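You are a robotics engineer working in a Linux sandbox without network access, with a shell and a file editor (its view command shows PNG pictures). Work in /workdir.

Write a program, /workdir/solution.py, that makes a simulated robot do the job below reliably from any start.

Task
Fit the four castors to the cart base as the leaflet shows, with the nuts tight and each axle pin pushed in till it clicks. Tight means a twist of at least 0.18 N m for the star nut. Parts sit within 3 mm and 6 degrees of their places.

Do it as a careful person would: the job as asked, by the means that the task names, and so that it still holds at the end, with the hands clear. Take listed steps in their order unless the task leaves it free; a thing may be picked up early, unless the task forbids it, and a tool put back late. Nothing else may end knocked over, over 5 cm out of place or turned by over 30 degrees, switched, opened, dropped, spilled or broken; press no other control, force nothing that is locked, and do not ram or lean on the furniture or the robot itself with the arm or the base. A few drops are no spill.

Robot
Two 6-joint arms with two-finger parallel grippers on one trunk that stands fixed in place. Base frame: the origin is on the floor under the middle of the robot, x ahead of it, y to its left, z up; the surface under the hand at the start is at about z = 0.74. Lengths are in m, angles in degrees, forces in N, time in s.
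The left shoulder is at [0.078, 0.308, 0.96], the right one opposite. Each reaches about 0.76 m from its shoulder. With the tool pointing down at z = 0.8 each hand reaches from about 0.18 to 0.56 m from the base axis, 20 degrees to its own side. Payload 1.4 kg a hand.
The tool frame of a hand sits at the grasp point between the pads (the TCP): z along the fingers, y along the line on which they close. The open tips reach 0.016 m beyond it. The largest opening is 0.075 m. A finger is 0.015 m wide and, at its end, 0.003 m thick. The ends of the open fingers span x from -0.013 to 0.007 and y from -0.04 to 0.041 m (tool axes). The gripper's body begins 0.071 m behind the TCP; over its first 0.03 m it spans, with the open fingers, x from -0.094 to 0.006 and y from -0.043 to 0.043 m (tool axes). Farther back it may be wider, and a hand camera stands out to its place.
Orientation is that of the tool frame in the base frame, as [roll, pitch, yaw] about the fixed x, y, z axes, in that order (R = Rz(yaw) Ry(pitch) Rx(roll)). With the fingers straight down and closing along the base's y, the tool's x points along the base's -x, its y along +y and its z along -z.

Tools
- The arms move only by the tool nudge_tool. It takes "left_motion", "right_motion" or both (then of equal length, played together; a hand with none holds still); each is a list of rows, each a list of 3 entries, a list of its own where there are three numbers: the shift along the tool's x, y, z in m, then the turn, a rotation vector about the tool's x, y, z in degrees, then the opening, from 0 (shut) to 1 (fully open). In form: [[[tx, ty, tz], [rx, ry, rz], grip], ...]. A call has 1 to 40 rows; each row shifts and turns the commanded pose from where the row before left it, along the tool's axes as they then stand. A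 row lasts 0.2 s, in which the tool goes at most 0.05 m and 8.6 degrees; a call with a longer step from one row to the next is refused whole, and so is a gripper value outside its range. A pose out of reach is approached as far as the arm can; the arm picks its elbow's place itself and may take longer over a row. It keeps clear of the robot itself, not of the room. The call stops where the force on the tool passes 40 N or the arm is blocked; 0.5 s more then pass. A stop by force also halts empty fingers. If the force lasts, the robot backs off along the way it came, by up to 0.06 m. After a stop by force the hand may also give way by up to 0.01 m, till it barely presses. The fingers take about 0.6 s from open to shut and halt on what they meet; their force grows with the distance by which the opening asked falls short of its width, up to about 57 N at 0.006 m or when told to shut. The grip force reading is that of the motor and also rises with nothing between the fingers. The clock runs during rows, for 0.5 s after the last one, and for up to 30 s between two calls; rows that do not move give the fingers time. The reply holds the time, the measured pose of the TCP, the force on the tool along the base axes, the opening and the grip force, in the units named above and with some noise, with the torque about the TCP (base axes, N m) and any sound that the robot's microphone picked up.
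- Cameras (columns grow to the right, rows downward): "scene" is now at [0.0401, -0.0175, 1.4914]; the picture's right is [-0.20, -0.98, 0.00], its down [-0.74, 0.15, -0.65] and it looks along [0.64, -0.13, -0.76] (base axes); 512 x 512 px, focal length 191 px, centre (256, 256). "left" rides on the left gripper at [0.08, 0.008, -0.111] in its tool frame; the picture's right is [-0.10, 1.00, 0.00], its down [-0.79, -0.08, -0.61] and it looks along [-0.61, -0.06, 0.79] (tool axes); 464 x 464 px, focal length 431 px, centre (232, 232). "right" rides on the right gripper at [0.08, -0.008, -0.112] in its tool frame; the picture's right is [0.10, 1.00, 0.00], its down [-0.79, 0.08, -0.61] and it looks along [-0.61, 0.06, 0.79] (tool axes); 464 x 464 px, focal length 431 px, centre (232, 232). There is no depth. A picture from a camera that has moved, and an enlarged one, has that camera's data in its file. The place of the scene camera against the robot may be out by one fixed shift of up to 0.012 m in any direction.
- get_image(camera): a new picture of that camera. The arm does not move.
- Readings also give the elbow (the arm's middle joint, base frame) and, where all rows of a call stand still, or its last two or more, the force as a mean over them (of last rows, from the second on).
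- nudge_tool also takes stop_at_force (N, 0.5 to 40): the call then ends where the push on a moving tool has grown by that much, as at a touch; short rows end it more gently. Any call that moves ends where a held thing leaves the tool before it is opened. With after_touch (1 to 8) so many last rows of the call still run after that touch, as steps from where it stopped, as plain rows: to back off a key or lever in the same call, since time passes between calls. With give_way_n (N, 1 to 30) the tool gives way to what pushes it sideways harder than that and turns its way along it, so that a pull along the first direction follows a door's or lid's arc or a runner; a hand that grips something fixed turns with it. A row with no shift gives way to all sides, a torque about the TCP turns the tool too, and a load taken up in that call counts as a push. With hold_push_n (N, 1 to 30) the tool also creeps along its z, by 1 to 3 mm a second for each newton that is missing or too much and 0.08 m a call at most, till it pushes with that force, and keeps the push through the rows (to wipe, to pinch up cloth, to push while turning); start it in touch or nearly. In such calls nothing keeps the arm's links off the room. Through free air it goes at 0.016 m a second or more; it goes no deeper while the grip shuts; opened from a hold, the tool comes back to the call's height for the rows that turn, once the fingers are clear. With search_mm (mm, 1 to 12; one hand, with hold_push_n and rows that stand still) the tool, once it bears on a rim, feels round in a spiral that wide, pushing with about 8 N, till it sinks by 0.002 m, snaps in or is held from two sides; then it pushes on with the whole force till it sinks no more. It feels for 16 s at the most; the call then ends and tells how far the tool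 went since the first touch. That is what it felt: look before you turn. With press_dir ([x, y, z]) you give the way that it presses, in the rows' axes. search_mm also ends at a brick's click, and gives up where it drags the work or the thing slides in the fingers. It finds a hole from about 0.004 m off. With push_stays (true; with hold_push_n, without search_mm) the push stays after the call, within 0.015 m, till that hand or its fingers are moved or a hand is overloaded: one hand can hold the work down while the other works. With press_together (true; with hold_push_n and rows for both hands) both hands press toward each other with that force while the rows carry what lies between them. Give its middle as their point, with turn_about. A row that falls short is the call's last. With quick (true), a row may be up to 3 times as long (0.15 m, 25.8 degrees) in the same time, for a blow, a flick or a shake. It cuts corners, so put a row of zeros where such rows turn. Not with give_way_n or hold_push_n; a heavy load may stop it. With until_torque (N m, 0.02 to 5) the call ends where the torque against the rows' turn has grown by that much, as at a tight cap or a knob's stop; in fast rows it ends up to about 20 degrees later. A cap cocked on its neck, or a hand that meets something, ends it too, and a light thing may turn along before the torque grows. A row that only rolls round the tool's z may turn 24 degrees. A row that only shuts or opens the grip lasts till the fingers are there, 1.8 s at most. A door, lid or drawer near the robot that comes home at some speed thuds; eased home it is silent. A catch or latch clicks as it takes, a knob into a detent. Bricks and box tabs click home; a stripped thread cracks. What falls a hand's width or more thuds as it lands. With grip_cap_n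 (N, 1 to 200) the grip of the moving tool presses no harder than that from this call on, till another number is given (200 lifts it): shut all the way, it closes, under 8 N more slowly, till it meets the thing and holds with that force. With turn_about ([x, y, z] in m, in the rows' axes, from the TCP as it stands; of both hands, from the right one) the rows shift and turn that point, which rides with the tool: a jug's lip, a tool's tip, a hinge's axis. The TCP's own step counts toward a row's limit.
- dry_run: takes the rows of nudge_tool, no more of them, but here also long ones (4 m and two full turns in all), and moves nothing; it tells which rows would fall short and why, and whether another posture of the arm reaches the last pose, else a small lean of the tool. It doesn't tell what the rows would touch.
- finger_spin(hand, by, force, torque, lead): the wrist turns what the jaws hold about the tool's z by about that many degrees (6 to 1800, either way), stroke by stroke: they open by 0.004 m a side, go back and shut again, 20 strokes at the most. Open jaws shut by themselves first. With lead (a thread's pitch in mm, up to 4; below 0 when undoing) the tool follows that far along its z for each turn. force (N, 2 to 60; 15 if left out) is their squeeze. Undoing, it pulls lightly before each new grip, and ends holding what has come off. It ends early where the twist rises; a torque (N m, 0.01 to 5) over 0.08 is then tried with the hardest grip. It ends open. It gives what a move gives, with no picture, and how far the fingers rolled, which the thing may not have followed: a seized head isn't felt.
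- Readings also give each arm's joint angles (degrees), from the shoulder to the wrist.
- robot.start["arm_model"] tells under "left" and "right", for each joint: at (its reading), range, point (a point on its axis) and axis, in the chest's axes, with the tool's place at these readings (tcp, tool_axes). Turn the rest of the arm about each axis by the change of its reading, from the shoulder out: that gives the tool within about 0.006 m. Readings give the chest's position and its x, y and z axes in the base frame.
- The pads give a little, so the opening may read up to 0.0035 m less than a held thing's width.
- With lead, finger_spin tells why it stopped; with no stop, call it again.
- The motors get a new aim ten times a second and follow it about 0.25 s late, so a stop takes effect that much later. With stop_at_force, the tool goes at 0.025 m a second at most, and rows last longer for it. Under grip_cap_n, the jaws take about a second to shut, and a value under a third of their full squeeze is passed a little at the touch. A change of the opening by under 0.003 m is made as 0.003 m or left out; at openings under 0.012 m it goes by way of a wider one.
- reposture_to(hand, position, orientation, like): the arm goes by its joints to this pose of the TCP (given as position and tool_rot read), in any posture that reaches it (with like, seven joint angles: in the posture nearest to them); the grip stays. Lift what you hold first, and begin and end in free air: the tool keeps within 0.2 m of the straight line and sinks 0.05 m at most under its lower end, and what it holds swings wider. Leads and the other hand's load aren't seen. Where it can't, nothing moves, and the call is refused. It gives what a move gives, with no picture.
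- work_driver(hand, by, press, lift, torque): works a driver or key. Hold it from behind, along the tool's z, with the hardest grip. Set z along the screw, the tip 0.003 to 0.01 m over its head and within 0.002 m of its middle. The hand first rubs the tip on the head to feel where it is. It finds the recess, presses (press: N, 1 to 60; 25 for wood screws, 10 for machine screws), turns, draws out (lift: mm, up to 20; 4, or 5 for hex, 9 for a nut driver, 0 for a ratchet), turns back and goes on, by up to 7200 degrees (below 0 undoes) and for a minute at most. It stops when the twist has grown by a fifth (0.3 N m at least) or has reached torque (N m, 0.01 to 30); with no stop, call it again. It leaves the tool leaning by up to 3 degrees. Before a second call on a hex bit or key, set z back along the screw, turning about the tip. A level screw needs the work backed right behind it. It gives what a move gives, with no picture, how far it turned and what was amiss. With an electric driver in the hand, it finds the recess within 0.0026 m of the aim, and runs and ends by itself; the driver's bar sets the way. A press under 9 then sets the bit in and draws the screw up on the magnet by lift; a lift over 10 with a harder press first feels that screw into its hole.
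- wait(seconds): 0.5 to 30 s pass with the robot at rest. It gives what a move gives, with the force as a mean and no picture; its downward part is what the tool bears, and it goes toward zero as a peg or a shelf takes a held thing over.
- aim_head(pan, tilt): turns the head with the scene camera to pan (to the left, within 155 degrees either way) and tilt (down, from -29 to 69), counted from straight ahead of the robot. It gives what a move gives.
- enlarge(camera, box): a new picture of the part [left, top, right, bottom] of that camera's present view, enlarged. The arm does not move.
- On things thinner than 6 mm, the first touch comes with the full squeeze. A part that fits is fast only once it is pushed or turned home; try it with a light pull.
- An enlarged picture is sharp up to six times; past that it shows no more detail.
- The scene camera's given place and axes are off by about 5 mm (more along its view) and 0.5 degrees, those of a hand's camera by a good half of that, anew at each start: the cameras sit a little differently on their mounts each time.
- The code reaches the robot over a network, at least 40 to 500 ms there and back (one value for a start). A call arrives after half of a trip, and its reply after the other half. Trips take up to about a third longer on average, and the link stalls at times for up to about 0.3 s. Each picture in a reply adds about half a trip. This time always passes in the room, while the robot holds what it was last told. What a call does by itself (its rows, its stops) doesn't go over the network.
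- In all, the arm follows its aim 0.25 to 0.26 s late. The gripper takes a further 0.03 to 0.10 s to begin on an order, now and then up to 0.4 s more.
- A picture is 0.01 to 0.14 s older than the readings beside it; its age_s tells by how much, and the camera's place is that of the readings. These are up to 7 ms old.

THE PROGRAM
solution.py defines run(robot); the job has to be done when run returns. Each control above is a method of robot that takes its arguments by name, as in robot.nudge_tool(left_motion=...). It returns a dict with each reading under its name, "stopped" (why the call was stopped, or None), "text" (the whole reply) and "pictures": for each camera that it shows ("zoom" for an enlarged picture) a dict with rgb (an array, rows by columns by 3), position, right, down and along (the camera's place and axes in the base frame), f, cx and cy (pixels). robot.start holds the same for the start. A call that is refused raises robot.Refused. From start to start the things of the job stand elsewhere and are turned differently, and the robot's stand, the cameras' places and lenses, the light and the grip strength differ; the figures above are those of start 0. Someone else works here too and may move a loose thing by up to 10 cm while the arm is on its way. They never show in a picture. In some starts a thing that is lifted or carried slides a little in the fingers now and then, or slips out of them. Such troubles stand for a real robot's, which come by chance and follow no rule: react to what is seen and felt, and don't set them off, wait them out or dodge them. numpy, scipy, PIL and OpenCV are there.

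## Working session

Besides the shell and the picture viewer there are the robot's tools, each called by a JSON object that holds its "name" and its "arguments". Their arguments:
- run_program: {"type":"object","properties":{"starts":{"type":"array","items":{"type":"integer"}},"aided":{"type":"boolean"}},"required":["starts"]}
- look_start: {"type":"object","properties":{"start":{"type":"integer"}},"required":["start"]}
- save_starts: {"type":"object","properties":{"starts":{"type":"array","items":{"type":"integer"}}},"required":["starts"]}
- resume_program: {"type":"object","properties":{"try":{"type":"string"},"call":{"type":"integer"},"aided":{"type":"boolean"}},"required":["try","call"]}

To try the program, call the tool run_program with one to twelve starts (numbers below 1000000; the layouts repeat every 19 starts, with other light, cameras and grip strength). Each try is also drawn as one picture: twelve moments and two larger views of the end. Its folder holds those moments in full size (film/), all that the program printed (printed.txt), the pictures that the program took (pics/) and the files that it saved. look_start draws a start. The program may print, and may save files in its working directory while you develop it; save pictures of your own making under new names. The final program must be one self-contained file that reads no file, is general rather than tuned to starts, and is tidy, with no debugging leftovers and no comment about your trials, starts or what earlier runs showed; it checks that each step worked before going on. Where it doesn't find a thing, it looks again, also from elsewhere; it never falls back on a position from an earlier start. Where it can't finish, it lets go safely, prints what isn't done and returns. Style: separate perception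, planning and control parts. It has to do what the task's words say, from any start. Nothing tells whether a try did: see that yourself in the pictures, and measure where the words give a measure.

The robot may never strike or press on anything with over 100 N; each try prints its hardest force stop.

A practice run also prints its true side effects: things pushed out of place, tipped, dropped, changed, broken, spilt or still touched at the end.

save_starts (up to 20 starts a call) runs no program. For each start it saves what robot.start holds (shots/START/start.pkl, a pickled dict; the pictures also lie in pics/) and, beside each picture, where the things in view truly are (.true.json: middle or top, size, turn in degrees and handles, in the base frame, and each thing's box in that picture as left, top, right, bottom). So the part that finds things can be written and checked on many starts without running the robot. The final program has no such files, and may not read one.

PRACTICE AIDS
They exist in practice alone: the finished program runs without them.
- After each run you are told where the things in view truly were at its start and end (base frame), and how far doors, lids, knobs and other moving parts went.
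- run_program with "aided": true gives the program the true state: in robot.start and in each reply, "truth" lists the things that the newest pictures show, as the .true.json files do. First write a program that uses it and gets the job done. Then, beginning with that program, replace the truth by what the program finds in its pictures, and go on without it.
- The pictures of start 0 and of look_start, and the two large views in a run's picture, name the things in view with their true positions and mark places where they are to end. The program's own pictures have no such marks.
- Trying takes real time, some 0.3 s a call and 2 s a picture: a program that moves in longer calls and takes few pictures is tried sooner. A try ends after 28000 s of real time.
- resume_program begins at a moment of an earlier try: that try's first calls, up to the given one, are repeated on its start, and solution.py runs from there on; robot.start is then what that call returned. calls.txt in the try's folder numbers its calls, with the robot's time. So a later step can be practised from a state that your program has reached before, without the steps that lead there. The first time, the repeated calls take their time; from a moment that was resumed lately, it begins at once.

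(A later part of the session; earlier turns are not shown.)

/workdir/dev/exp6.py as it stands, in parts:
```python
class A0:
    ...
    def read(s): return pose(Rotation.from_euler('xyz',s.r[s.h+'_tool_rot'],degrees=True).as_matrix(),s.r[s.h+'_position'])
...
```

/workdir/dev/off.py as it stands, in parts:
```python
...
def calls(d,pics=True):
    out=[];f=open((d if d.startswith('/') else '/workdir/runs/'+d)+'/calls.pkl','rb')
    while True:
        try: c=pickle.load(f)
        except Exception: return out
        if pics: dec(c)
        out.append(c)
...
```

```bash
cd /workdir && cat dev/rec.py dev/dbg.py dev/main.py dev/expb.sh dev/expc.py dev/off.py mont.py; cat /tmp/s.py; ls runs; cat dev/exp5.py dev/exp6.py dev/exp7.py
```

```text
# ---- development only
import pickle, time, sys
np.set_printoptions(precision=2, suppress=True, linewidth=200)
class Rec:
    def __init__(s, robot):
        s._r = robot; s.start = robot.start; s.Refused = robot.Refused
        s.f = open('calls.pkl', 'wb'); s.n = 0; s.t0 = time.time()
        s._put('start', {}, robot.start)
    def _put(s, name, kw, r):
        r = dict(r)
        if r.get('pictures'):
            r['pictures'] = {k: dict(v, rgb=cv2.imencode('.png', np.ascontiguousarray(v['rgb']))[1].tobytes()) for k, v in r['pictures'].items()}
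        pickle.dump((name, kw, r, time.time() - s.t0), s.f); s.f.flush()
    def __getattr__(s, name):
        fn = getattr(s._r, name)
        def call(**kw):
            r = fn(**kw); s.n += 1; s._put(name, kw, r); return r
        return call


# ---- development only
import os
LOG=[None]
def DEBUG(*a):
    if LOG[0] is None: print(*a)
    else: print('[%d]'%LOG[1].n,*a,file=LOG[0],flush=True)
def SHOW(W,view,scores,blockers,focus):
    DEBUG('look',' '.join('%s%s:%.2f'%(t.kind,'*'*(t is focus),s) for t,s in scores.items()))
    if LOG[0] is None: return
    found=Fit(view,[b for b in blockers if b.kind not in('cradle','rest') and not b.lost],blockers).edges()
    im=cv2.resize(np.clip(view.rgb*1.4,0,255).astype(np.uint8),None,fx=1.5,fy=1.5,interpolation=cv2.INTER_CUBIC)[:560]
    for t,e in found.items():
        for u,v in (e[:,3:5]*1.5).astype(int): im[max(0,v-1):v+1,max(0,u-1):u+1]=(255,0,255) if t is focus or t.parent in W.tools.values() else (0,255,255)
    os.makedirs('fits',exist_ok=True);cv2.imwrite('fits/%04d.jpg'%LOG[1].n,im[...,::-1],[1,88])

def HEARD(r):
    t=[l for l in r['text'].split('\n') if not l.startswith(('time:','left_','right_','chest','head pan','left joints','right joints'))]
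    if t or r['stopped']: DEBUG('HEARD',r['stopped'],t)
import traceback
def WANTED(job,site):
    ok=site.kind in KINDS and (SITES is None or (int(site.T[0,3]>job.world.base.T[0,3]),int(site.T[1,3]>job.world.base.T[1,3])) in SITES)
    if ok: DEBUG('=====',site.kind,site.corner,site.T[:2,3]);CHECKPOINT(job)
    return ok
def CHECKPOINT(job):
    r=job.world.robot;job.world.robot=None
    for a in job.arms.values(): a.robot=None
    try: open('state_%04d.pkl'%r.n,'wb').write(dumps(job))
    except Exception as e: DEBUG('nocheck',e)
    job.world.robot=r
    for a in job.arms.values(): a.robot=r
import io,types
class PK(pickle.Pickler):
    def persistent_id(s,o):
        if isinstance(o,type) and globals().get(o.__name__) is o and o.__module__==Job.__module__: return ('c',o.__name__)
        if isinstance(o,Shape):
            for k,v in SHAPES.items():
                if v is o: return ('s',k)
            return ('f',int(np.sign(o.centre[1])))
class UP_(pickle.Unpickler):
    def persistent_load(s,p): return globals()[p[1]] if p[0]=='c' else SHAPES[p[1]] if p[0]=='s' else finger_shape(p[1])
def dumps(o):
    if o.world.wide is not None: o.world.wide.maps={};o.world.wide.rgb=None;o.world.wide.slopes=None
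    f=io.BytesIO();PK(f).dump(o);return f.getvalue()
def restore(path,robot):
    job=UP_(open(path,'rb')).load();job.world.robot=robot
    for a in job.arms.values(): a.robot=robot
    return job
def run(robot):
    robot=Rec(robot);LOG[:]=[open('log.txt','w'),robot]
    try:
        if STATE:
            robot.n=int(STATE[-8:-4]);job=restore(STATE,robot)
            for site in sorted(job.world.sites, key=lambda s: (STEPS.index(s.kind), -round(s.T[0, 3], 1), s.T[1, 3])):
                if site.part is None and WANTED(job,site): job.fill(site)
        else:
            job=Job(robot);job.assemble()
        CHECKPOINT(job)
        for a in job.arms.values(): job.park(a)
        print('done',robot.n,'calls %.0f s'%(time.time()-robot.t0))
    except Exception:
        DEBUG(traceback.format_exc());print(robot.n,traceback.format_exc()[-300:])
#!/bin/bash
# expb.sh FILE STATE
cd /workdir; cat src/p*.py dev/rec.py dev/dbg.py > solution.py; echo "KINDS=STEPS;SITES=None;STATE='/workdir/runs/$2.pkl'" >> solution.py; sed '/^def run/,$d' dev/main.py >> solution.py; cat dev/expc.py $1 >> solution.py; python3 -m py_compile solution.py
def truthof(robot,arm,name,near):
    r=robot.get_image(camera=arm.hand)
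    c=[t for t in r.get('truth',[]) if t['name']==name]
    if not c: return None
    t=min(c,key=lambda t:np.linalg.norm(np.array(t['centre'])-near));return np.array(t['centre'])*1e3,t.get('yaw'),t.get('tilt')
def begin(robot):
    robot=Rec(robot);LOG[:]=[open('log.txt','w'),robot]
    robot.n=int(STATE[-8:-4]);job=restore(STATE,robot);return robot,job,job.world
"""offline helpers: import * after building the source parts"""
import sys,pickle,json,glob,time
from PIL import Image
import os
for f in sorted(glob.glob('/workdir/src/p*.py')): exec(compile(open(f).read(),f,'exec'))
np.set_printoptions(precision=2,suppress=True,linewidth=200)
def calls(d,pics=True):
    out=[];f=open((d if d.startswith('/') else '/workdir/runs/'+d)+'/calls.pkl','rb')
    while True:
        try: c=pickle.load(f)
        except Exception: return out
        if pics: dec(c)
        out.append(c)
def dec(c):
    for v in (c[2].get('pictures') or {}).values():
        if isinstance(v['rgb'],bytes): v['rgb']=cv2.imdecode(np.frombuffer(v['rgb'],np.uint8),1)
    return c
def pic(c): return list(dec(c)[2]['pictures'].values())[0]
def readT(r,h): return pose(Rotation.from_euler('xyz',r[h+'_tool_rot'],degrees=True).as_matrix(),r[h+'_position'])
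def tile(ims,cols,out='/workdir/pics/m.png',size=None):
    if size: ims=[cv2.resize(i,(size,int(size*i.shape[0]/i.shape[1])),interpolation=cv2.INTER_AREA) for i in ims]
    h=max(i.shape[0] for i in ims);w=max(i.shape[1] for i in ims)
    W=np.zeros((h*((len(ims)+cols-1)//cols),w*min(cols,len(ims)),3),np.uint8)
    for k,i in enumerate(ims):
        if i.ndim==2: i=np.dstack([i]*3)
        W[k//cols*h:k//cols*h+i.shape[0],k%cols*w:k%cols*w+i.shape[1]]=i
    Image.fromarray(W).save(out)
def crop(im,box,sc,gain=1,grid=10):
    l,t,r,b=box
    im=cv2.resize(im[t:b,l:r],None,fx=sc,fy=sc,interpolation=cv2.INTER_CUBIC)
    im=np.clip(im*float(gain),0,255).astype(np.uint8)
    for x in range((l//grid+1)*grid,r,grid):
        cv2.line(im,(int((x-l)*sc),0),(int((x-l)*sc),6),(255,255,0),1)
        if x%(2*grid)==0: cv2.putText(im,str(x),(int((x-l)*sc)-10,18),0,.35,(255,255,0))
    for y in range((t//grid+1)*grid,b,grid):
        cv2.line(im,(0,int((y-t)*sc)),(6,int((y-t)*sc)),(255,255,0),1)
        if y%(2*grid)==0: cv2.putText(im,str(y),(8,int((y-t)*sc)+4),0,.35,(255,255,0))
    return im
def draw(view,found,sc=1,gain=1.):
    im=cv2.resize(np.clip(view.rgb*gain,0,255).astype(np.uint8),None,fx=sc,fy=sc,interpolation=cv2.INTER_CUBIC)
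    for e in (found.values() if isinstance(found,dict) else found):
        for u,v,w in np.c_[e[:,3:5]*sc,e[:,8]]:
            if 0<=u<im.shape[1] and 0<=v<im.shape[0]: im[max(0,int(v)-1):int(v)+1,int(u)]=(255,0,255) if w==1 else (0,255,255)
    return im
exec(open("/workdir/dev/dbg.py").read())
NAMES={'cart base':'base','bumper pad':'pad','castor fork':'fork','castor wheel':'wheel','axle pin':'pin','star nut':'nut'}
def versus(W,truth,kinds=None):
    out=[]
    for t in truth:
        k=NAMES.get(t['name'])
        c=[p for p in W.known() if p.kind==k]
        if not c or kinds and k not in kinds: continue
        p=min(c,key=lambda p:np.linalg.norm(p.middle-t['centre']));out.append((k,(p.middle-t['centre'])*1e3,np.arccos(np.clip(p.T[2,2],-1,1))/DEG,t['tilt']))
    return out
class Fake:
    def __init__(s,C): s.C=C;s.start=dec(C[0])[2];s.queue=[]
    def get_image(s,camera): return dec(s.queue.pop(0))[2]
    def enlarge(s,camera,box):
        if box[2]-box[0]>150:
            p=dict(pic(s.C[4]));l,t,r,b=box;k=512/(r-l)
            p.update(rgb=cv2.resize(p['rgb'][t:b,l:r],(512,512),interpolation=cv2.INTER_CUBIC),f=p['f']*k,cx=(p['cx']-l)*k,cy=(p['cy']-t)*k)
            return {'pictures':{'zoom':p}}
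        s.n=getattr(s,'n',-1)+1;return dec(s.C[5+s.n%4])[2]
import sys
from PIL import Image, ImageDraw
def mont(files,out,cols=3,size=None):
    ims=[Image.open(f).convert('RGB') for f in files]
    s=size or max(max(i.size) for i in ims)
    rows=(len(ims)+cols-1)//cols
    W=Image.new('RGB',(s*min(cols,len(ims)),s*rows))
    for k,(f,im) in enumerate(zip(files,ims)):
        sc=s/max(im.size); im=im.resize((int(im.size[0]*sc),int(im.size[1]*sc)),Image.LANCZOS)
        ImageDraw.Draw(im).text((3,3),f.split('/')[-1],fill=(255,255,0))
        W.paste(im,((k%cols)*s,(k//cols)*s))
    W.save(out)
if __name__=='__main__':
    cols=int(sys.argv[1]); size=int(sys.argv[2]) or None
    mont(sys.argv[3:],'/workdir/pics/m.png',cols,size)
exec(open('/workdir/dev/off.py').read())
class L:
    s=''
    def write(l,t): l.s+=t
    def flush(l): pass
LOG[:]=[L(),type('N',(),dict(n=0))]
for d in sys.argv[1:]:
    C=calls('008_start'+d,False);F=Fake(C);F.queue=[C[4]];F.aim_head=lambda **k:0
    J=Job(F);W=J.world;P=J.planner;t=time.time();W.survey()
    out=['%s: %.0fs lost %d'%(d,time.time()-t,sum(p.lost for p in W.parts))]
    W.lay(W.base,P.base_goal())
    for k in STEPS:
        parts=sorted([p for p in W.parts if p.kind==k and not p.lost],key=lambda p:p.T[0,3]);out.append('|'+k)
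        for site,p in zip(sorted([s for s in W.sites if s.kind==k],key=lambda s:(-round(s.T[0,3],1),s.T[1,3])),parts):
            t=time.time();leg=P.route(p,site)
            if leg: out.append('%s%d%s%s'%(leg.hand[0],leg.grip.tilt,'' if leg.final else '+',':'+LOG[0].s.split('total')[-1].split()[0]))
            else:
                sw=P.sweep(p,.04 if k=='pad' else .012);b=P.blocker(p,site)
                out.append('[%.2f %.2f sweep %s blocker %s]'%(*p.T[:2,3],sw and '%.0f'%(np.arccos(-sw[1][2,2])/DEG),b and b.kind))
            if time.time()-t>5: out.append('(%.0fs)'%(time.time()-t))
            p.put(site.T,site.parent,0);site.part=p
            if k=='nut': h,a,b=P.arc(site);out[-1]+='/%s%d'%(h[0],(a-b)/DEG+.5)
    print(' '.join(out),flush=True)
002_start0
003_start0
004_start0
005_start0
006_start0
006_start11
006_start15
006_start19
007_start0
007_start15
008_start0
008_start1
008_start12
008_start13
008_start14
008_start16
008_start18
008_start2
008_start29
008_start42
008_start7
008_start9
009_start0
010_start0
011_start14
011_start7
012_start14
012_start7
013_start14
014_start14
015_start14
016_start14
017_start14
class A0:
    def __init__(s,robot,h):
        s.robot,s.h=robot,h;s.chain=Chain(robot.start,h);s.r=robot.start;s.cmd=s.read();s.g=1.
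    def read(s): return pose(Rotation.from_euler('xyz',s.r[s.h+'_tool_rot'],degrees=True).as_matrix(),s.r[s.h+'_position'])
    def send(s,Ts,**kw):
        rows=[]
        for T in Ts:
            D=inv(s.cmd)@T;rows.append([D[:3,3].tolist(),(log_rot(D[:3,:3])/DEG).tolist(),s.g]);s.cmd=T
        s.r=s.robot.nudge_tool(**{s.h+'_motion':rows},**kw)
        if s.r['stopped'] or 'reach' in s.r['text']: print(s.r['text'][:300]);s.cmd=s.read()
    def go(s,T):
        P=s.chain.between(s.cmd,T,np.linspace(0,1,21));d=np.array([difference(a,b) for a,b in zip(P[1:],P)])
        n=int(np.ceil(max(np.linalg.norm(d[:,:3],axis=1).max()/.04,np.linalg.norm(d[:,3:],axis=1).max()/(8*DEG))*20))+1
        s.send(s.chain.between(s.cmd,T,np.arange(1,n+1)/n))
def run(robot):
    robot=Rec(robot);rng=np.random.default_rng(0)
    arms={h:A0(robot,h) for h in HANDS}
    def park(h):
        sg=1 if h=='left' else -1
        arms[h].go(pose(hanging(sg*60*DEG),(.18,sg*.51,.95)))
    for h in HANDS: park(h)
    robot.aim_head(pan=0,tilt=56)
    p=robot.get_image(camera='scene')['pictures']['scene']
    for y in(.42,.14,-.14,-.42):
        Y=np.array([p['right'],p['down'],p['along']])@(np.array([.51,y,.76])-p['position']);u,v=256+p['f']*Y[:2]/Y[2];w=p['f']*.235
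        robot.enlarge(camera='scene',box=[int(u-w),int(v-w),int(u-w)+int(2*w),int(v-w)+int(2*w)])
    yc=[t for t in robot.start['truth'] if t['name']=='cart base'][0]['centre'][1]
    L,R=arms['left'],arms['right']
    for A,ps in((L,[(.42,.28,.92,0,10),(.5,.26,.90,-80,5),(.50,.06,.90,-30,25),(.392,.24,.83,-90,0),(.474,.378,.82,-90,0)]),
                (R,[(.42,-.26,.92,0,10),(.50,-.26,.90,80,5),(.50,-.06,.90,30,25),(.474,-.221,.84,0,10),(.45,-.305,.82,0,10),(.45,-.29,.84,90,0)])):
        for i,(x,y,z,yaw,tilt) in enumerate(ps):
            T=pose(hanging(yaw*DEG,tilt*DEG),(x,y+yc,z))
            while A.chain.slack(A.chain.inverse(T))<4*DEG and T[0,3]>.3: T[0,3]-=.01
            A.go(T);robot.get_image(camera=A.h)
            if i==2:
                for g in(.5,.15,1.): A.g=g;A.send([A.cmd]*4);robot.get_image(camera=A.h)
        A.go(shift(z=.08)@A.cmd);park(A.h)
    print('time',R.r['time'],time.time()-robot.t0)
    for x in(.35,.50):
        T=pose(hanging(-90*DEG),(x,.1,.86));L.go(T)
        for i in range(6): L.send([T])
        for i in range(6):
            L.send([shift(z=.01)@T,shift(z=.02)@T]);L.send([shift(z=.01)@T,T])
        for i in range(10): L.send([shift(z=-.002*(i+1))@T])
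        for i in range(3):
            L.send([shift(z=.01)@T,shift(z=.02)@T]);L.send([shift(z=.02-.002*(k+1))@T for k in range(10)])
        L.go(shift(z=.03)@T)
    print('time',L.r['time'],time.time()-robot.t0)
class A0:
    def __init__(s,robot,h):
        s.robot,s.h=robot,h;s.chain=Chain(robot.start,h);s.r=robot.start;s.cmd=s.read();s.g=1.
    def read(s): return pose(Rotation.from_euler('xyz',s.r[s.h+'_tool_rot'],degrees=True).as_matrix(),s.r[s.h+'_position'])
    def send(s,Ts,**kw):
        rows=[]
        for T in Ts:
            D=inv(s.cmd)@T;rows.append([D[:3,3].tolist(),(log_rot(D[:3,:3])/DEG).tolist(),s.g]);s.cmd=T
        s.r=s.robot.nudge_tool(**{s.h+'_motion':rows},**kw)
        if s.r['stopped'] or 'reach' in s.r['text']: print(s.r['text'][:300]);s.cmd=s.read()
    def go(s,T):
        P=s.chain.between(s.cmd,T,np.linspace(0,1,21));d=np.array([difference(a,b) for a,b in zip(P[1:],P)])
        n=int(np.ceil(max(np.linalg.norm(d[:,:3],axis=1).max()/.04,np.linalg.norm(d[:,3:],axis=1).max()/(8*DEG))*20))+1
        s.send(s.chain.between(s.cmd,T,np.arange(1,n+1)/n))
def run(robot):
    robot=Rec(robot)
    L=A0(robot,'left')
    robot.aim_head(pan=0,tilt=56)
    B=turn('y',-40*DEG)@turn('x',90*DEG)
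    for R,g in ((B@turn('z',180*DEG),1),(B@turn('z',-90*DEG),1),(B@turn('z',-90*DEG),0)):
        T=pose(R,(.37,-.11,1.08));print(L.chain.inverse(T)/DEG);L.g=g
        L.go(T);L.send([T]*4)
        p=robot.get_image(camera='scene')['pictures']['scene']
        Y=np.array([p['right'],p['down'],p['along']])@(apply(T,(0,0,-.1))-p['position']);u,v=256+p['f']*Y[:2]/Y[2];w=60
        robot.enlarge(camera='scene',box=[int(u-w),int(v-w),int(u-w)+int(2*w),int(v-w)+int(2*w)])
def run(robot):
    robot,job,W=begin(robot)
    site=[s for s in W.sites if s.kind=='nut' and s.corner==(-1,1)][0]
    leg=job.leg;arm=job.arms[leg.hand]
    for i in range(16):
        r=robot.nudge_tool(right_motion=arm.rows([arm.aim@pose(turn('z',3.5*DEG))]*3));arm.note(r);HEARD(r)
        DEBUG('u6 %.2f'%((arm.chain.inverse(arm.aim)-arm.tool.q)[5]/DEG),'tq',r[arm.hand+'_wrist_torque'][2],'gap %.1f'%(arm.gap/MM),'pos',apply(inv(site.T),arm.tool.T[:3,3])/MM,'yaw %.1f'%(heading(arm.tool.T[:3,0])/DEG))
        if i%4==3:DEBUG('truth',truthof(robot,arm,'star nut',site.T[:3,3]),truthof(robot,arm,'cart base',site.T[:3,3]))
    arm.play([arm.read]*2);arm.set_gap(.042,3)
    arm.slide(backed(arm.tool.T,.05))
```

```bash
cd /workdir && cat dev/exp2.py dev/exp3.py dev/exp4.py | head -120; ls runs/012_start14 runs/016_start14; python3 mont.py 2 512 start0/pics/000_scene.png $(ls runs/012_start14/*.png | head -1)
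```

```text
def look(A,tag,X,w):
    r=A.shot(tag);p=r['pictures'][A.h]
    return r
def run(robot):
    L,R=Arm(robot,'left'),Arm(robot,'right')
    R.go([0.3,-0.45,0.92],tool(0))
    L.go([0.42,0.16,0.86],tool(0))
    L.go([0.40,0.17,0.81],tool(0,25)); L.shot('f'); L.zoom('f',[130,0,370,240])
    L.go([0.40,0.16,0.83],tool(0,0))
    L.go([0.39,0.17,0.82],tool(-90,0)); L.shot('f'); L.zoom('f',[130,0,370,240])
    L.go([0.39,0.20,0.82],tool(-90,25)); L.shot('f'); L.zoom('f',[130,0,370,240])
    L.go([0.39,0.16,0.83],tool(0,0))
    L.go([0.39,0.16,0.82],tool(90,-25)); L.shot('f'); L.zoom('f',[130,0,370,240])
    L.go([0.39,0.2,0.82],tool(100,0)); L.shot('f'); L.zoom('f',[130,0,370,240])
    L.go([0.35,0.2,0.9],tool(0,0))
    L.go([0.46,0.02,0.81],tool(0,30)); L.shot('b'); L.zoom('b',[80,40,380,240]);L.zoom('b',[80,60,180,160]);L.zoom('b',[260,40,360,140])
    L.go([0.35,0.3,0.93],tool(0))
    R.go([0.39,-0.385,0.785],tool(0,0));R.go([0.39,-0.385,0.785],tool(90,0));R.shot('p');R.zoom('p',[140,110,320,290])
    R.go([0.39,-0.385,0.83],tool(0,0))
    R.go([0.39,-0.3,0.82],tool(0,40));R.shot('w');R.zoom('w',[110,60,350,300])
    R.go([0.39,-0.385,0.83],tool(0,0))
    R.go([0.47,-0.47,0.78],tool(0,-10));R.shot('n');R.zoom('n',[160,90,310,240])
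    R.go([0.47,-0.47,0.78],tool(0,35));R.shot('n');R.zoom('n',[160,110,310,260])
    pickle.dump((L.log,R.log),open('log.pkl','wb'))
def run(robot):
    L,R=Arm(robot,'left'),Arm(robot,'right')
    rng=np.random.default_rng(1)
    yc=[t for t in robot.start['truth'] if t['name']=='cart base'][0]['centre'][1] if isinstance(robot.start['truth'],list) else None
    print(type(robot.start['truth']))
    for A,B,sg in((L,R,1),(R,L,-1)):
        B.go([0.25,-sg*0.45,0.93],tool(0))
        C=Chain(robot.start['arm_model'][A.h],np.array([0,0,.96]))
        def q_of(A): return np.radians(np.array(A.r[A.h+'_joint angles'])[IDX])
        n=0
        while n<22:
            p=np.array([rng.uniform(.38,.62),yc+(rng.uniform(-.05,.36) if sg>0 else rng.uniform(-.16,.03)),rng.uniform(.86,.93)])
            yaw=rng.uniform(-130,130);Rm=tool(yaw,rng.uniform(0,30),rng.uniform(-60,60))
            T=TT(Rm,p);q=q_of(A);good=True
            rv=logm(A.cmd[:3,:3].T@Rm)
            for t in np.linspace(0,1,12):
                q,e=C.ik(TT(A.cmd[:3,:3]@expm(rv*t),A.cmd[:3,3]*(1-t)+p*t),q)
                m=np.degrees(np.minimum(q-C.lim[:,0],C.lim[:,1]-q))
                if t>.1 and (e>1e-3 or m.min()<3 or m[2]<25): good=False;break
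            if not good: continue
            A.go(p,Rm);A.shot('c');n+=1
    pickle.dump((robot.start,L.log,R.log),open('log.pkl','wb'))
def run(robot):
    L,R=Arm(robot,'left'),Arm(robot,'right')
    R.go([0.25,-0.45,0.93],tool(0),say=False)
    C=Chain(robot.start['arm_model']['left'],np.array([0,0,.96]))
    log=[]
    L.go([0.42,0.2,0.88],tool(0),say=False)
    L.go([0.48,0.08,0.85],tool(-90),say=False)
    q0,_=C.ik(L.cmd,np.radians(np.array(L.r['left_joint angles'])[IDX]))
    def seq(qs,tag):
        rows=[]
        for q in qs:
            T=C.fk(q);D=inv(L.cmd)@T;rows.append([D[:3,3].tolist(),np.degrees(logm(D[:3,:3])).tolist(),1]);L.cmd=T
        L.r=robot.nudge_tool(left_motion=rows);log.append((tag,qs[-1].copy(),L.r))
    q=q0.copy()
    for d in [1]*14+[-1]*24+[1]*20:
        q=q+np.radians(.1*d);seq([q],'ramp')
    for i in range(3):
        L.r=robot.wait(seconds=3);log.append(('wait',q.copy(),L.r))
    rng=np.random.default_rng(0)
    for i in range(30):
        q=q0+np.radians(rng.uniform(-1.5,1.5,6));seq([q],'jump')
    for i in range(12):
        q=q0+np.radians(rng.uniform(-2,2,6));seq([q],'pre')
        amp=np.radians([.6,.9,.9,.9,.9,.9])
        k=(1,2)[i%2]
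        seq([q+amp*a*(-1)**n for n,a in enumerate(np.linspace(1.2,0,12)) for _ in range(k)],'dither%d'%k)
    L.go([0.47,0.02,0.83],tool(-30,10),say=False)
    for g in(1,.75,.5,.3,.15,0):
        L.go(L.cmd[:3,3],g=g,say=False);L.go(L.cmd[:3,3],g=g,say=False);log.append(('gap',g,L.r));L.shot('gap')
    sc=robot.start['pictures']['scene'];P=np.array([.40,.06,1.0]);v=P-sc['position'];v/=np.linalg.norm(v)
    L.go([0.40,0.12,0.95],tool(-30,20),g=.5,say=False)
    for ax in (1,0):
        z=np.cross(v,[0,0,1.]);z/=np.linalg.norm(z)
        if ax==1: y=v;x=np.cross(y,z)
        else: x=v;y=np.cross(z,x)
        Rm=np.c_[x,y,z]
        L.go(P+[0,.05,0],Rm,g=.5,step=.02);p=L.meas()[:3,3]-Rm[:,2]*.04
        Y=np.array([sc['right'],sc['down'],sc['along']])@(p-sc['position']);u,w=256+sc['f']*Y[:2]/Y[2]
        r=robot.enlarge(camera='scene',box=[int(u-42),int(w-42),int(u+42),int(w+42)]);log.append(('side',L.r,r))
    pickle.dump((robot.start,log,L.log),open('log.pkl','wb'))
runs/012_start14:
calls.pkl
calls.txt
film
film.png
fits
log.txt
pics
printed.txt
solution.py
state_0051.pkl
state_0092.pkl
state_0142.pkl
state_0184.pkl
state_0228.pkl

runs/016_start14:
calls.pkl
calls.txt
film
film.png
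log.txt
pics
printed.txt
solution.py
```

View /workdir/pics/m.png

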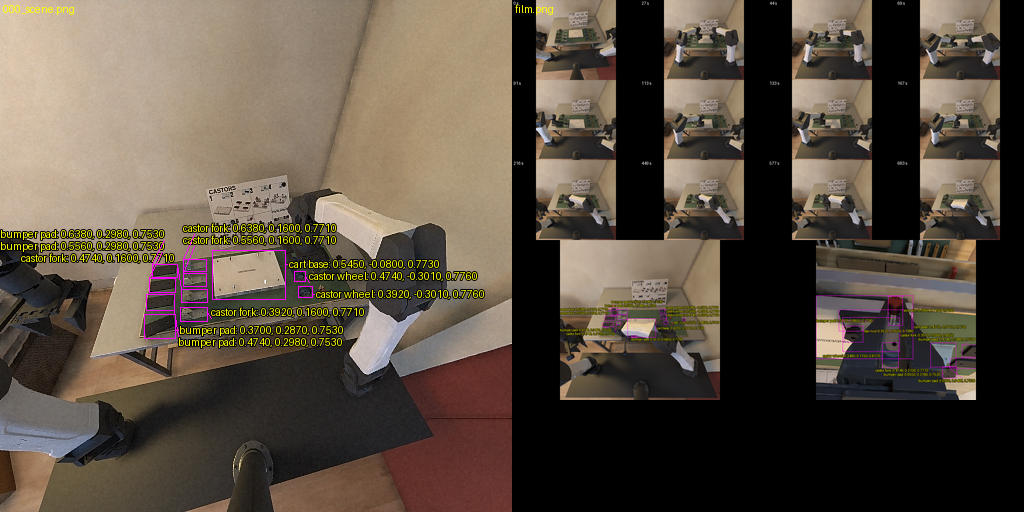

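```bash
cd /workdir && for r in 013 014 015 016 017; do echo "--- $r"; sed -n '/^def begin/,$p' runs/${r}_start14/solution.py | tail -n +4; done; echo; cut -c1-220 runs/014_start14/log.txt | head -60
```

```text
--- 013
--- 014
def run(robot):
    robot,job,W=begin(robot)
    site=[s for s in W.sites if s.kind=='nut' and s.corner==(-1,1)][0]
    part=min([p for p in W.parts if p.kind=='nut' and not p.lost],key=lambda p:p.T[0,3])
    leg=job.take(part,site);arm=job.arms[leg.hand]
    leg.leave=pose(turn('z',20*DEG))@leg.leave
    job.enter(arm,part,site,leg)
    job.leg=leg;CHECKPOINT(job)
    def rd(tag):
        DEBUG(tag,'nut',site.misfit(part.T)[0]/MM,'%.1f'%(site.misfit(part.T)[1]/DEG),'u',(arm.chain.inverse(arm.aim)-arm.tool.q)/DEG,'aimz %.1f'%((arm.aim[2,3]-arm.read[2,3])/MM),'gap %.1f'%(arm.gap/MM),'yaw %.1f'%(heading(arm.tool.T[:3,0])/DEG))
    def step(turn_,dz,gain=.8):
        want=job.tool_goal(arm,part,site.T,inv(site.T)@arm.tool.T)
        want[2,3]=arm.tool.T[2,3]
        change=gain*(arm.joints(want)-arm.tool.q)
        c=site.T[:3,3]
        further=backed(shift(*c)@pose(turn('z',-turn_*DEG))@shift(*-c)@want,dz*MM,UP)
        arm.nudge(change+arm.joints(further)-arm.joints(want))
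    rd('start')
    for i in range(5):
        step(0,0,1);rd('centre')
    job.look(arm);rd('seen');DEBUG('truth',truthof(robot,arm,'star nut',site.T[:3,3]))
    for i in range(3):
        step(0,-3);rd('press')
    job.look(arm);rd('seen');DEBUG('truth',truthof(robot,arm,'star nut',site.T[:3,3]))
    for i in range(10):
        step(10,0);rd('turn')
        if i%3==0: job.look(arm);rd('seen');DEBUG('truth',truthof(robot,arm,'star nut',site.T[:3,3]))
    CHECKPOINT(job)
    for i in range(5):
        step(0,4,0);rd('lift')
    job.look(arm);rd('seen');DEBUG('truth',truthof(robot,arm,'star nut',site.T[:3,3]))
--- 015
def run(robot):
    robot,job,W=begin(robot)
    site=[s for s in W.sites if s.kind=='nut' and s.corner==(-1,1)][0]
    leg=job.leg;arm=job.arms[leg.hand];part=W.held(leg.hand)
    local=inv(part.T)@arm.tool.T
    h=part.T[2,3]-site.T[2,3]
    arm.play([arm.read]*2);arm.set_gap(.042,3)
    part.put(part.T,W.base,spread(.5,1))
    yaw0=heading(part.T[:3,0])-heading(site.T[:3,0])
    def at(a,h): return site.T@shift(z=h)@pose(turn('z',yaw0-np.asarray(a)*DEG))@leg.grip.T
    k=min(range(6),key=lambda k:np.abs(at(60*k,h)-arm.tool.T).sum());yaw0-=k*60*DEG
    DEBUG('q6',arm.joints(at(np.array([-180,-120,0,60]),h))[:,5]/DEG)
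    def rd(tag):
        r=robot.wait(seconds=.5);arm.note(r)
        DEBUG(tag,'t %.0f'%r['time'],'u',(arm.chain.inverse(arm.aim)-arm.tool.q)/DEG,'tq',np.array(r[arm.hand+'_wrist_torque']),'gap %.1f'%(arm.gap/MM),'pos',apply(inv(site.T),arm.tool.T[:3,3])/MM,'yaw %.1f'%(heading(arm.tool.T[:3,0])/DEG))
    lo,hi=-120,60;now=0
    for n in range(16):
        arm.TWIST=18*DEG
        arm.follow(at(np.linspace(now,lo,13),h),quick=True)
        rd('back')
        arm.set_gap(0,3)
        arm.TWIST=(14 if n<10 else 7.5)*DEG
        ok=arm.follow(at(np.linspace(lo,hi,13),h),until_torque=.3,**(dict(quick=True) if n<10 else {}));now=hi
        rd('end %d %s'%(n,ok))
        if not ok: break
        arm.set_gap(.042,3);h-=.5*MM
        if n%3==0: DEBUG('truth',truthof(robot,arm,'star nut',site.T[:3,3]))
    CHECKPOINT(job)
    for i in range(14):
        arm.play([arm.aim@pose(turn('z',1.5*DEG))]);rd(' slow')
        if abs((arm.chain.inverse(arm.aim)-arm.tool.q)[5])>9*DEG: break
    arm.play([arm.read]*2);arm.set_gap(.042,3);rd('open')
    DEBUG('truth',truthof(robot,arm,'star nut',site.T[:3,3]),truthof(robot,arm,'cart base',site.T[:3,3]))
    arm.slide(backed(arm.tool.T,.05))
--- 016
def run(robot):
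    robot,job,W=begin(robot)
    site=[s for s in W.sites if s.kind=='nut' and s.corner==(-1,1)][0]
    leg=job.leg;arm=job.arms[leg.hand]
    for i in range(16):
        r=robot.nudge_tool(right_motion=arm.rows([arm.aim@pose(turn('z',3.5*DEG))]*3));arm.note(r);HEARD(r)
        DEBUG('u6 %.2f'%((arm.chain.inverse(arm.aim)-arm.tool.q)[5]/DEG),'tq',r[arm.hand+'_wrist_torque'][2],'gap %.1f'%(arm.gap/MM),'pos',apply(inv(site.T),arm.tool.T[:3,3])/MM,'yaw %.1f'%(heading(arm.tool.T[:3,0])/DEG))
        if i%4==3:DEBUG('truth',truthof(robot,arm,'star nut',site.T[:3,3]),truthof(robot,arm,'cart base',site.T[:3,3]))
    arm.play([arm.read]*2);arm.set_gap(.042,3)
    arm.slide(backed(arm.tool.T,.05))
--- 017

[142] route nut (-1, 1) start 0.0 end 0.0 total 0.0 right 2 0 0
[146] look board:0.39 pin:0.75 nut*:0.58
[146] hover change [-0.31 -2.6  -0.03  0.02  0.01 -0.  ]
[148]   glide 24.5 left 24.9 [ 0.03 -0.21 -0.    0.08 -0.34 -0.14] q [ 0.11  0.23 -0.27  0.32  0.21 -0.03] u [ 0.16  1.01 -0.41  0.12  0.46 -0.09]
[149]   glide 21.0 left 20.8 [ 0.35 -0.21 -0.    0.11 -0.24 -0.04] q [ 0.09  0.04 -0.1   0.23  0.2   0.05] u [ 0.3   0.92 -0.34  0.16  0.6  -0.03]
[150]   glide 17.5 left 16.8 [ 0.08  0.45  0.   -0.25  0.29  0.19] q [-0.21 -0.2   0.09 -0.05 -0.34 -0.02] u [ 0.14  0.69 -0.19 -0.04  0.27 -0.06]
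[151]   glide 14.0 left 14.3 [ 1.01 -0.62 -0.   -0.33  0.01  0.18] q [-0.1  -0.07  0.16  0.05 -0.3   0.08] u [ 0.1   0.75 -0.09  0.04  0.07  0.02]
[152] look board:0.31 nut*:0.59
[153]   glide 10.5 left 10.7 [ 0.38 -0.05 -0.    0.08 -0.15  0.2 ] q [ 0.04  0.08 -0.05  0.07  0.13  0.24] u [ 0.06  0.94 -0.29  0.16  0.24  0.09]
[154]   glide 7.0 left 6.0 [-0.21  0.79  0.    0.01  0.29  0.21] q [-0.14 -0.21  0.1  -0.15 -0.12  0.07] u [-0.09  0.68 -0.16 -0.04  0.08  0.09]
[155]   glide 3.5 left 2.9 [-0.09  0.49  0.    0.    0.29  0.11] q [-0.11 -0.21  0.22 -0.27 -0.12  0.  ] u [-0.16  0.61 -0.01 -0.21  0.    0.07]
[156]   glide 0.0 left -0.8 [ 1.62 -0.06 -0.    0.07 -0.15  0.1 ] q [-0.03 -0.27  0.29  0.08  0.13  0.06] u [-0.24  0.48  0.14  0.04  0.09  0.13]
[157] gripped nut gap 27.2
[159] look nut*:0.67 board:0.45
[159] held nut 0.67 gap 27.2 vs grip [ 1.5   0.09 -1.28 -0.17 -0.36 -0.  ]
[161] look nut*:0.68 base:0.61 pad:0.78 fork:0.61
[161] held nut 0.68 gap 27.2 vs grip [ 1.64  0.11 -1.43 -0.28 -0.13  0.  ]
[163]   glide 35.3 left 37.4 [-0.1   0.61  0.    0.26 -0.41 -0.19] q [-0.13  0.42 -0.28  0.3  -0.21 -0.33] u [-0.21  0.53  0.31 -0.29 -0.37 -0.53]
[164]   glide 30.9 left 32.7 [ 0.45 -0.23  0.    0.34 -0.23 -0.2 ] q [ 0.06  0.47 -0.41  0.35 -0.   -0.14] u [-0.19  0.76  0.07 -0.13 -0.39 -0.65]
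[165]   glide 26.5 left 26.8 [-0.06  0.75  0.    0.21 -0.04  0.  ] q [-0.03  0.08 -0.05  0.16  0.08 -0.03] u [-0.24  0.53  0.28 -0.19 -0.31 -0.64]
[166] look nut*:0.70 base:0.68 pad:0.78 fork:0.58
[167]   glide 22.0 left 22.3 [-0.35 -0.42  0.    0.06 -0.02  0.03] q [-0.    0.2  -0.3   0.15  0.02  0.03] u [-0.34  0.86 -0.18  0.12 -0.33 -0.71]
[168]   glide 17.6 left 19.1 [-0.07  0.06  0.    0.15 -0.06  0.12] q [ 0.    0.28 -0.15  0.02  0.03  0.13] u [-0.33  1.03 -0.15  0.04 -0.3  -0.6 ]
[169]   glide 13.2 left 13.6 [-0.2  -0.48  0.    0.15 -0.06  0.12] q [ 0.03  0.31 -0.46  0.3   0.03  0.15] u [-0.31  1.15 -0.51  0.33 -0.28 -0.48]
[170] look nut*:0.70 base:0.59 pad:0.80 fork:0.58
[170] gate nut [-1.14  0.55 14.02] 0.256393451288685
[171]   glide 10.5 left 10.2 [ 0.3  -1.    0.   -0.12  0.09  0.24] q [ 0.11  0.03 -0.11 -0.07  0.01  0.35] u [-0.28  1.18 -0.58  0.23 -0.3  -0.33]
[172]   glide 7.7 left 5.8 [ 0.58 -1.02  0.   -0.25  0.04  0.15] q [ 0.1  -0.24 -0.04  0.04 -0.11  0.24] u [-0.21  0.93 -0.55  0.32 -0.41 -0.19]
[173] look nut*:0.68 pad:0.82 fork:0.58
[173] entered nut left 5.8 [-0.16 -0.37  6.43] 0.1280469674603675
[173] start nut [-0.16 -0.37  6.43] 0.1 u [-0.33  1.07 -0.7   0.39 -0.4  -0.28] aimz -5.0 gap 27.2 yaw -24.1
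[174] centre nut [ 0.84 -0.79  5.99] 0.2 u [-0.1   0.92 -0.51  0.18 -0.21 -0.08] aimz -5.0 gap 27.2 yaw -24.1
[175] centre nut [-0.68  0.49  6.22] 0.3 u [-0.18  0.74 -0.11 -0.28 -0.13  0.04] aimz -5.2 gap 27.2 yaw -23.9
[176] centre nut [0.04 0.1  6.61] 0.1 u [-0.19  0.63  0.2  -0.61 -0.14  0.03] aimz -5.6 gap 27.2 yaw -23.9
[177] centre nut [0.01 0.11 6.5 ] 0.2 u [-0.17  0.45  0.52 -0.89 -0.05 -0.05] aimz -5.5 gap 27.2 yaw -24.0
[178] centre nut [0.05 0.1  6.61] 0.1 u [-0.18  0.31  0.8  -1.15 -0.06 -0.06] aimz -5.6 gap 27.2 yaw -24.0
[179] look nut*:0.67 pad:0.81 fork:0.59
[179] seen nut [-0.2  -0.24  6.38] 0.1 u [-0.29  0.39  0.63 -0.95 -0.07 -0.16] aimz -5.6 gap 27.2 yaw -24.1
[180] truth (array([352.,  55., 801.]), 66.0, 0)
[181] press nut [ 0.42 -0.87  6.24] 0.2 u [-0.19  0.55  1.05 -1.72 -0.09 -0.07] aimz -8.4 gap 27.2 yaw -24.1
[182] press nut [ 0.58 -0.61  5.82] 0.1 u [-0.15  0.94  0.95 -1.87 -0.18  0.07] aimz -10.9 gap 27.2 yaw -24.0
[183] press nut [ 0.26 -0.3   5.71] 0.1 u [-0.11  1.28  1.05 -2.24 -0.15  0.1 ] aimz -13.8 gap 27.2 yaw -24.0
[184] look nut*:0.67 pad:0.81 fork:0.58
[184] seen nut [-0.2  -0.17  6.3 ] 0.2 u [-0.29  1.44  0.77 -1.98 -0.25 -0.14] aimz -13.8 gap 27.2 yaw -24.1
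[185] truth (array([352.,  55., 801.]), 66.0, 0)
[186] turn nut [ 0.12 -0.64  6.33] 0.3 u [-0.24  1.91 -0.08 -1.29 -0.25  0.27] aimz -14.3 gap 27.2 yaw -33.8
[187] look nut*:0.67 base:0.61 pad:0.83 fork:0.58
[187] seen nut [-0.11 -0.27  6.45] 0.4 u [-0.3   2.03 -0.36 -0.98 -0.29  0.07] aimz -14.3 gap 27.2 yaw -33.8
[188] truth (array([352.,  55., 801.]), 56.0, 0)
[189] turn nut [ 1.29 -1.51  6.3 ] 0.2 u [-0.1   2.2  -0.72 -0.7  -0.37  0.22] aimz -14.1 gap 27.2 yaw -43.9
[190] turn nut [ 1.02 -1.4   6.01] 0.5 u [-0.12  2.15 -0.78 -0.71 -0.78  0.24] aimz -13.9 gap 27.2 yaw -53.8
[191] turn nut [ 0.66 -0.88  6.29] 0.6 u [-0.15  1.8  -0.13 -1.34 -1.08  0.12] aimz -14.2 gap 27.2 yaw -63.9
[192] look nut*:0.59 base:0.78 pad:0.84 fork:0.51
[192] seen nut [-0.04 -0.57  6.78] 0.3 u [-0.22  1.79 -0.18 -1.2  -1.17 -0.11] aimz -14.2 gap 27.2 yaw -63.9
[193] truth (array([352.,  55., 801.]), 26.0, 0)
[194] turn nut [ 0.06 -1.31  6.78] 0.2 u [-0.11  2.01 -0.6  -1.09 -1.04  0.38] aimz -14.1 gap 27.2 yaw -73.5
[195] turn nut [-0.01 -1.25  6.71] 0.5 u [-0.11  1.65 -0.02 -1.73 -1.23  0.29] aimz -14.0 gap 27.2 yaw -83.6
[196] turn nut [-0.16 -1.49  6.71] 0.2 u [-0.06  2.   -0.69 -1.45 -1.19  0.75] aimz -14.0 gap 27.2 yaw -93.2
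[197] look nut*:0.65 pad:0.77 fork:0.63
[197] seen nut [-0.26 -0.58  6.62] 0.1 u [-0.13  1.88 -0.49 -1.48 -1.28  0.64] aimz -14.0 gap 27.2 yaw -93.2
```

```bash
cd /workdir && tail -42 runs/015_start14/log.txt | cut -c1-200; cut -c1-150 runs/016_start14/log.txt | grep -v truth | head -20; python3 - <<'E'
exec(open('/workdir/dev/off.py').read())
C=calls('015_start14',False)
for n,kw,r,t in C:
    if r.get('stopped'): print(r['text'][:900], len(kw['right_motion']))
E
```

```text
[214] back t 274 u [-0.31 -0.77  0.14 -0.25  0.12 -0.49] tq [ 0.01  0.   -0.02] gap 42.2 pos [-1.41 -1.83 21.76] yaw -4.6
[217] end 1 True t 280 u [-0.1  -0.29 -0.78  1.38 -0.82  0.65] tq [-0.01 -0.02  0.01] gap 27.2 pos [-0.5  -0.87 20.81] yaw 178.1
[220] back t 286 u [-0.44 -0.81  0.29 -0.4  -0.02 -0.51] tq [-0.02 -0.02 -0.03] gap 42.2 pos [-1.78 -1.32 21.69] yaw -4.5
[223] end 2 True t 292 u [-0.02 -0.52 -0.36  1.   -0.74  0.23] tq [-0.28 -0.03  0.01] gap 26.8 pos [-0.14 -0.76 20.41] yaw 177.6
[226] back t 298 u [-0.38 -0.5  -0.26 -0.03 -0.29 -0.54] tq [ 0.01 -0.01 -0.01] gap 41.8 pos [-1.31 -2.83 21.41] yaw -4.6
[229] end 3 True t 304 u [-0.14 -0.38 -0.56  1.15 -1.02  0.73] tq [0.12 0.02 0.  ] gap 26.6 pos [-0.3  -1.18 19.97] yaw 178.2
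[231] truth (array([352.,  55., 799.]), -19.0, 0)
[233] back t 310 u [-0.33 -0.71  0.06 -0.18 -0.2  -0.5 ] tq [ 0.01 -0.02 -0.04] gap 41.6 pos [-0.82 -2.33 20.6 ] yaw -4.6
[236] end 4 True t 317 u [-0.04 -0.54 -0.26  1.13 -1.18  0.63] tq [-0.11  0.03  0.03] gap 23.6 pos [ 1.38 -1.09 19.36] yaw 178.0
[239] back t 322 u [-0.29 -0.83  0.33 -0.46 -0.15 -0.45] tq [-0.06 -0.01 -0.03] gap 41.6 pos [-0.63 -2.33 20.21] yaw -4.6
[242] end 5 True t 329 u [-0.07 -0.82  0.15  0.49 -0.38  1.27] tq [0.06 0.03 0.06] gap 23.8 pos [-1.3  -0.75 19.07] yaw 178.6
[245] back t 335 u [-0.48 -0.59 -0.03 -0.2  -0.43 -0.64] tq [-0.03 -0.04  0.02] gap 41.8 pos [-1.39 -2.32 20.24] yaw -4.6
[248] end 6 True t 342 u [-0.02 -0.6  -0.16  0.74 -0.4   1.12] tq [0.06 0.1  0.1 ] gap 23.8 pos [-1.02 -0.95 18.83] yaw 178.4
[250] truth (array([351.,  55., 797.]), 178.0, 0)
[252] back t 348 u [-0.06 -0.84  0.54 -0.48 -0.29 -0.43] tq [-0.03  0.   -0.02] gap 40.8 pos [ 1.72 -2.74 20.09] yaw -4.8
[255] end 7 True t 354 u [-0.26  0.07 -1.4   1.01 -0.17  0.47] tq [-0.18  0.21  0.07] gap 23.8 pos [-5.51 -1.56 18.74] yaw 178.0
[258] back t 360 u [ 0.08 -0.48  0.08  0.19 -0.33 -0.39] tq [-0.01  0.01 -0.05] gap 40.6 pos [ 3.28 -2.66 20.62] yaw -4.9
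[261] end 8 True t 367 u [-0.32 -0.59 -0.13 -0.11  0.12  1.31] tq [ 0.31 -0.1   0.07] gap 23.8 pos [-6.25 -1.03 18.83] yaw 178.9
[264] back t 373 u [ 0.2  -0.69  0.33 -0.11 -1.14 -0.43] tq [ 0.02 -0.02 -0.02] gap 43.0 pos [ 5.74 -4.93 20.04] yaw -5.0
[267] end 9 True t 380 u [-0.33 -0.43 -0.41 -0.23  0.43  1.19] tq [0.08 0.08 0.07] gap 23.8 pos [-8.06 -1.42 18.73] yaw 178.8
[269] truth (array([351.,  55., 796.]), -1.0, 0)
[271] back t 387 u [ 0.02 -0.61  0.31 -0.08 -0.87 -0.53] tq [-0.03 -0.03  0.01] gap 43.2 pos [ 4.09 -3.44 19.91] yaw -4.9
[274] end 10 True t 396 u [-0.34 -0.16 -0.72 -0.05  0.26  0.78] tq [0.08 0.05 0.07] gap 23.8 pos [-7.88 -1.53 18.91] yaw 178.4
[277] back t 401 u [-0.31 -0.38  0.07  0.01 -0.6  -0.47] tq [ 0.02 -0.03 -0.05] gap 41.8 pos [ 1.26 -1.64 19.98] yaw -4.6
[279] HEARD stopped in row 17 (right hand): the torque grew by the amount asked; the commanded pose is now the measured one ['stopped in row 17 (right hand): the torque grew by the amount asked; the c
[280] end 11 False t 409 u [ 0.01  0.04 -0.1   0.06 -0.   -0.09] tq [ 0.   -0.06  0.02] gap 23.8 pos [-2.78 -5.67 19.48] yaw -121.0
[282]  slow t 411 u [-0.06  0.04 -0.1   0.07 -0.01  1.14] tq [-0.03  0.04  0.06] gap 23.8 pos [-2.4  -5.88 19.47] yaw -121.2
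[284]  slow t 414 u [-0.13  0.36 -0.64  0.51 -0.01  2.17] tq [-0.02  0.18  0.19] gap 23.8 pos [-2.24 -6.11 19.52] yaw -121.6
[286]  slow t 416 u [-0.14  0.33 -0.59  0.42  0.05  2.66] tq [-0.04  0.15  0.24] gap 23.8 pos [-2.39 -6.34 19.49] yaw -122.6
[288]  slow t 418 u [-0.22  0.38 -0.68  0.52 -0.1   2.68] tq [0.04 0.18 0.28] gap 23.8 pos [-2.54 -6.28 19.46] yaw -124.0
[290]  slow t 421 u [-0.23  0.45 -0.8   0.62 -0.05  2.87] tq [0.02 0.13 0.27] gap 23.8 pos [-2.7  -6.33 19.4 ] yaw -125.3
[292]  slow t 423 u [-0.29  0.38 -0.64  0.57 -0.09  3.11] tq [0.01 0.21 0.34] gap 23.8 pos [-2.64 -5.96 19.46] yaw -126.5
[294]  slow t 425 u [-0.3   0.53 -0.89  0.84 -0.15  3.  ] tq [-0.04  0.2   0.39] gap 23.8 pos [-2.62 -5.92 19.38] yaw -128.1
[296]  slow t 428 u [-0.31  0.49 -0.83  0.66 -0.19  3.09] tq [0.07 0.14 0.33] gap 23.8 pos [-2.98 -6.46 19.37] yaw -129.5
[298]  slow t 430 u [-0.3   0.42 -0.67  0.63 -0.14  3.2 ] tq [0.01 0.11 0.35] gap 23.8 pos [-2.75 -6.2  19.4 ] yaw -130.9
[300]  slow t 432 u [-0.33  0.41 -0.64  0.66 -0.19  3.37] tq [0.   0.1  0.39] gap 23.8 pos [-2.71 -6.14 19.35] yaw -132.2
[302]  slow t 435 u [-0.33  0.31 -0.45  0.53 -0.12  3.57] tq [0.01 0.09 0.41] gap 23.8 pos [-2.78 -6.07 19.3 ] yaw -133.5
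[304]  slow t 437 u [-0.34  0.23 -0.29  0.39 -0.16  3.56] tq [0.07 0.05 0.4 ] gap 23.8 pos [-2.84 -6.11 19.35] yaw -135.0
[306]  slow t 440 u [-0.33  0.23 -0.28  0.46 -0.12  3.57] tq [0.06 0.08 0.39] gap 23.8 pos [-2.82 -5.95 19.27] yaw -136.5
[308]  slow t 442 u [-0.31  0.14 -0.1   0.35 -0.05  3.59] tq [0.07 0.1  0.48] gap 23.8 pos [-2.8  -5.89 19.21] yaw -138.0
[311] open t 446 u [-0.07  0.03 -0.04 -0.02 -0.1   0.03] tq [-0.01  0.    0.  ] gap 41.8 pos [-3.08 -5.89 19.33] yaw -137.9
[313] truth (array([350.,  53., 795.]), 43.0, 0) (array([430., -13., 773.]), -89.0, 0)
[281] u6 2.34 tq 0.28 gap 23.8 pos [-2.35 -6.11 19.43] yaw -121.9
[282] u6 3.12 tq 0.37 gap 23.8 pos [-2.45 -6.   19.24] yaw -124.5
[283] u6 3.51 tq 0.37 gap 23.8 pos [-2.7  -6.09 19.32] yaw -127.6
[284] u6 3.54 tq 0.39 gap 23.8 pos [-2.75 -5.9  19.29] yaw -131.0
[287] u6 3.82 tq 0.48 gap 23.8 pos [-3.11 -6.19 19.27] yaw -134.2
[288] u6 4.01 tq 0.58 gap 23.8 pos [-2.68 -5.89 19.31] yaw -137.5
[289] u6 4.29 tq 0.57 gap 23.8 pos [-3.35 -6.47 18.99] yaw -140.7
[290] u6 4.64 tq 0.57 gap 23.8 pos [-3.31 -6.34 19.09] yaw -143.8
[293] u6 4.86 tq 0.62 gap 23.8 pos [-3.2  -6.11 18.92] yaw -147.1
[294] u6 5.18 tq 0.7 gap 23.8 pos [-3.08 -5.77 18.86] yaw -150.3
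[295] u6 5.62 tq 0.7 gap 24.0 pos [-3.25 -5.84 18.83] yaw -153.3
[296] u6 5.51 tq 0.76 gap 24.0 pos [-3.46 -5.5  18.63] yaw -156.9
[299] u6 3.19 tq 0.39 gap 24.0 pos [-3.7  -5.18 18.59] yaw -162.9
[300] u6 1.93 tq 0.13 gap 24.0 pos [-3.69 -4.91 18.39] yaw -167.8
[301] u6 2.13 tq 0.08 gap 24.0 pos [-3.68 -4.63 18.35] yaw -171.2
[302] u6 1.66 tq 0.13 gap 24.0 pos [-3.71 -4.66 18.39] yaw -175.2
time: 407.8
left_position: [0.1718, 0.3897, 0.941]
left_tool_rot: [-179.4, 0.7, -139.5]
left_ft_force: [0.0, 1.1, 0.6]
left_wrist_torque: [-0.02, 0.02, 0.03]
left_finger_gap: 0.0444
left_grip_force: 0.0
left_joint angles: [-39.7, -19.1, 0.0, 129.1, 69.2, 89.4, 0.8]
left_elbow: [0.0091, 0.2578, 1.2099]
right_position: [0.342, 0.0577, 0.806]
right_tool_rot: [178.0, 1.9, -124.3]
right_ft_force: [-0.2, 1.4, 1.1]
right_wrist_torque: [0.0, -0.19, -0.03]
right_finger_gap: 0.0238
right_grip_force: 50.0
right_joint angles: [51.4, 58.4, 0.0, 57.0, 62.9, 87.9, -4.3]
right_elbow: [0.2129, -0.109, 1.098]
right joints allow a turn about the tool's z of: [120.0, -110.0]
chest position: [0.0001, -0.0001, 0.96]
chest axes: [[1.0, 0.0, 0.0], [0.0, 1.0, 0.0], [0.0, 0.0, 1.0]]
head pan, tilt: [-0.1, 55.9]
stopped in row 17 (right hand): the torque grew by the amount asked; the commanded pose is now the meas 24
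```

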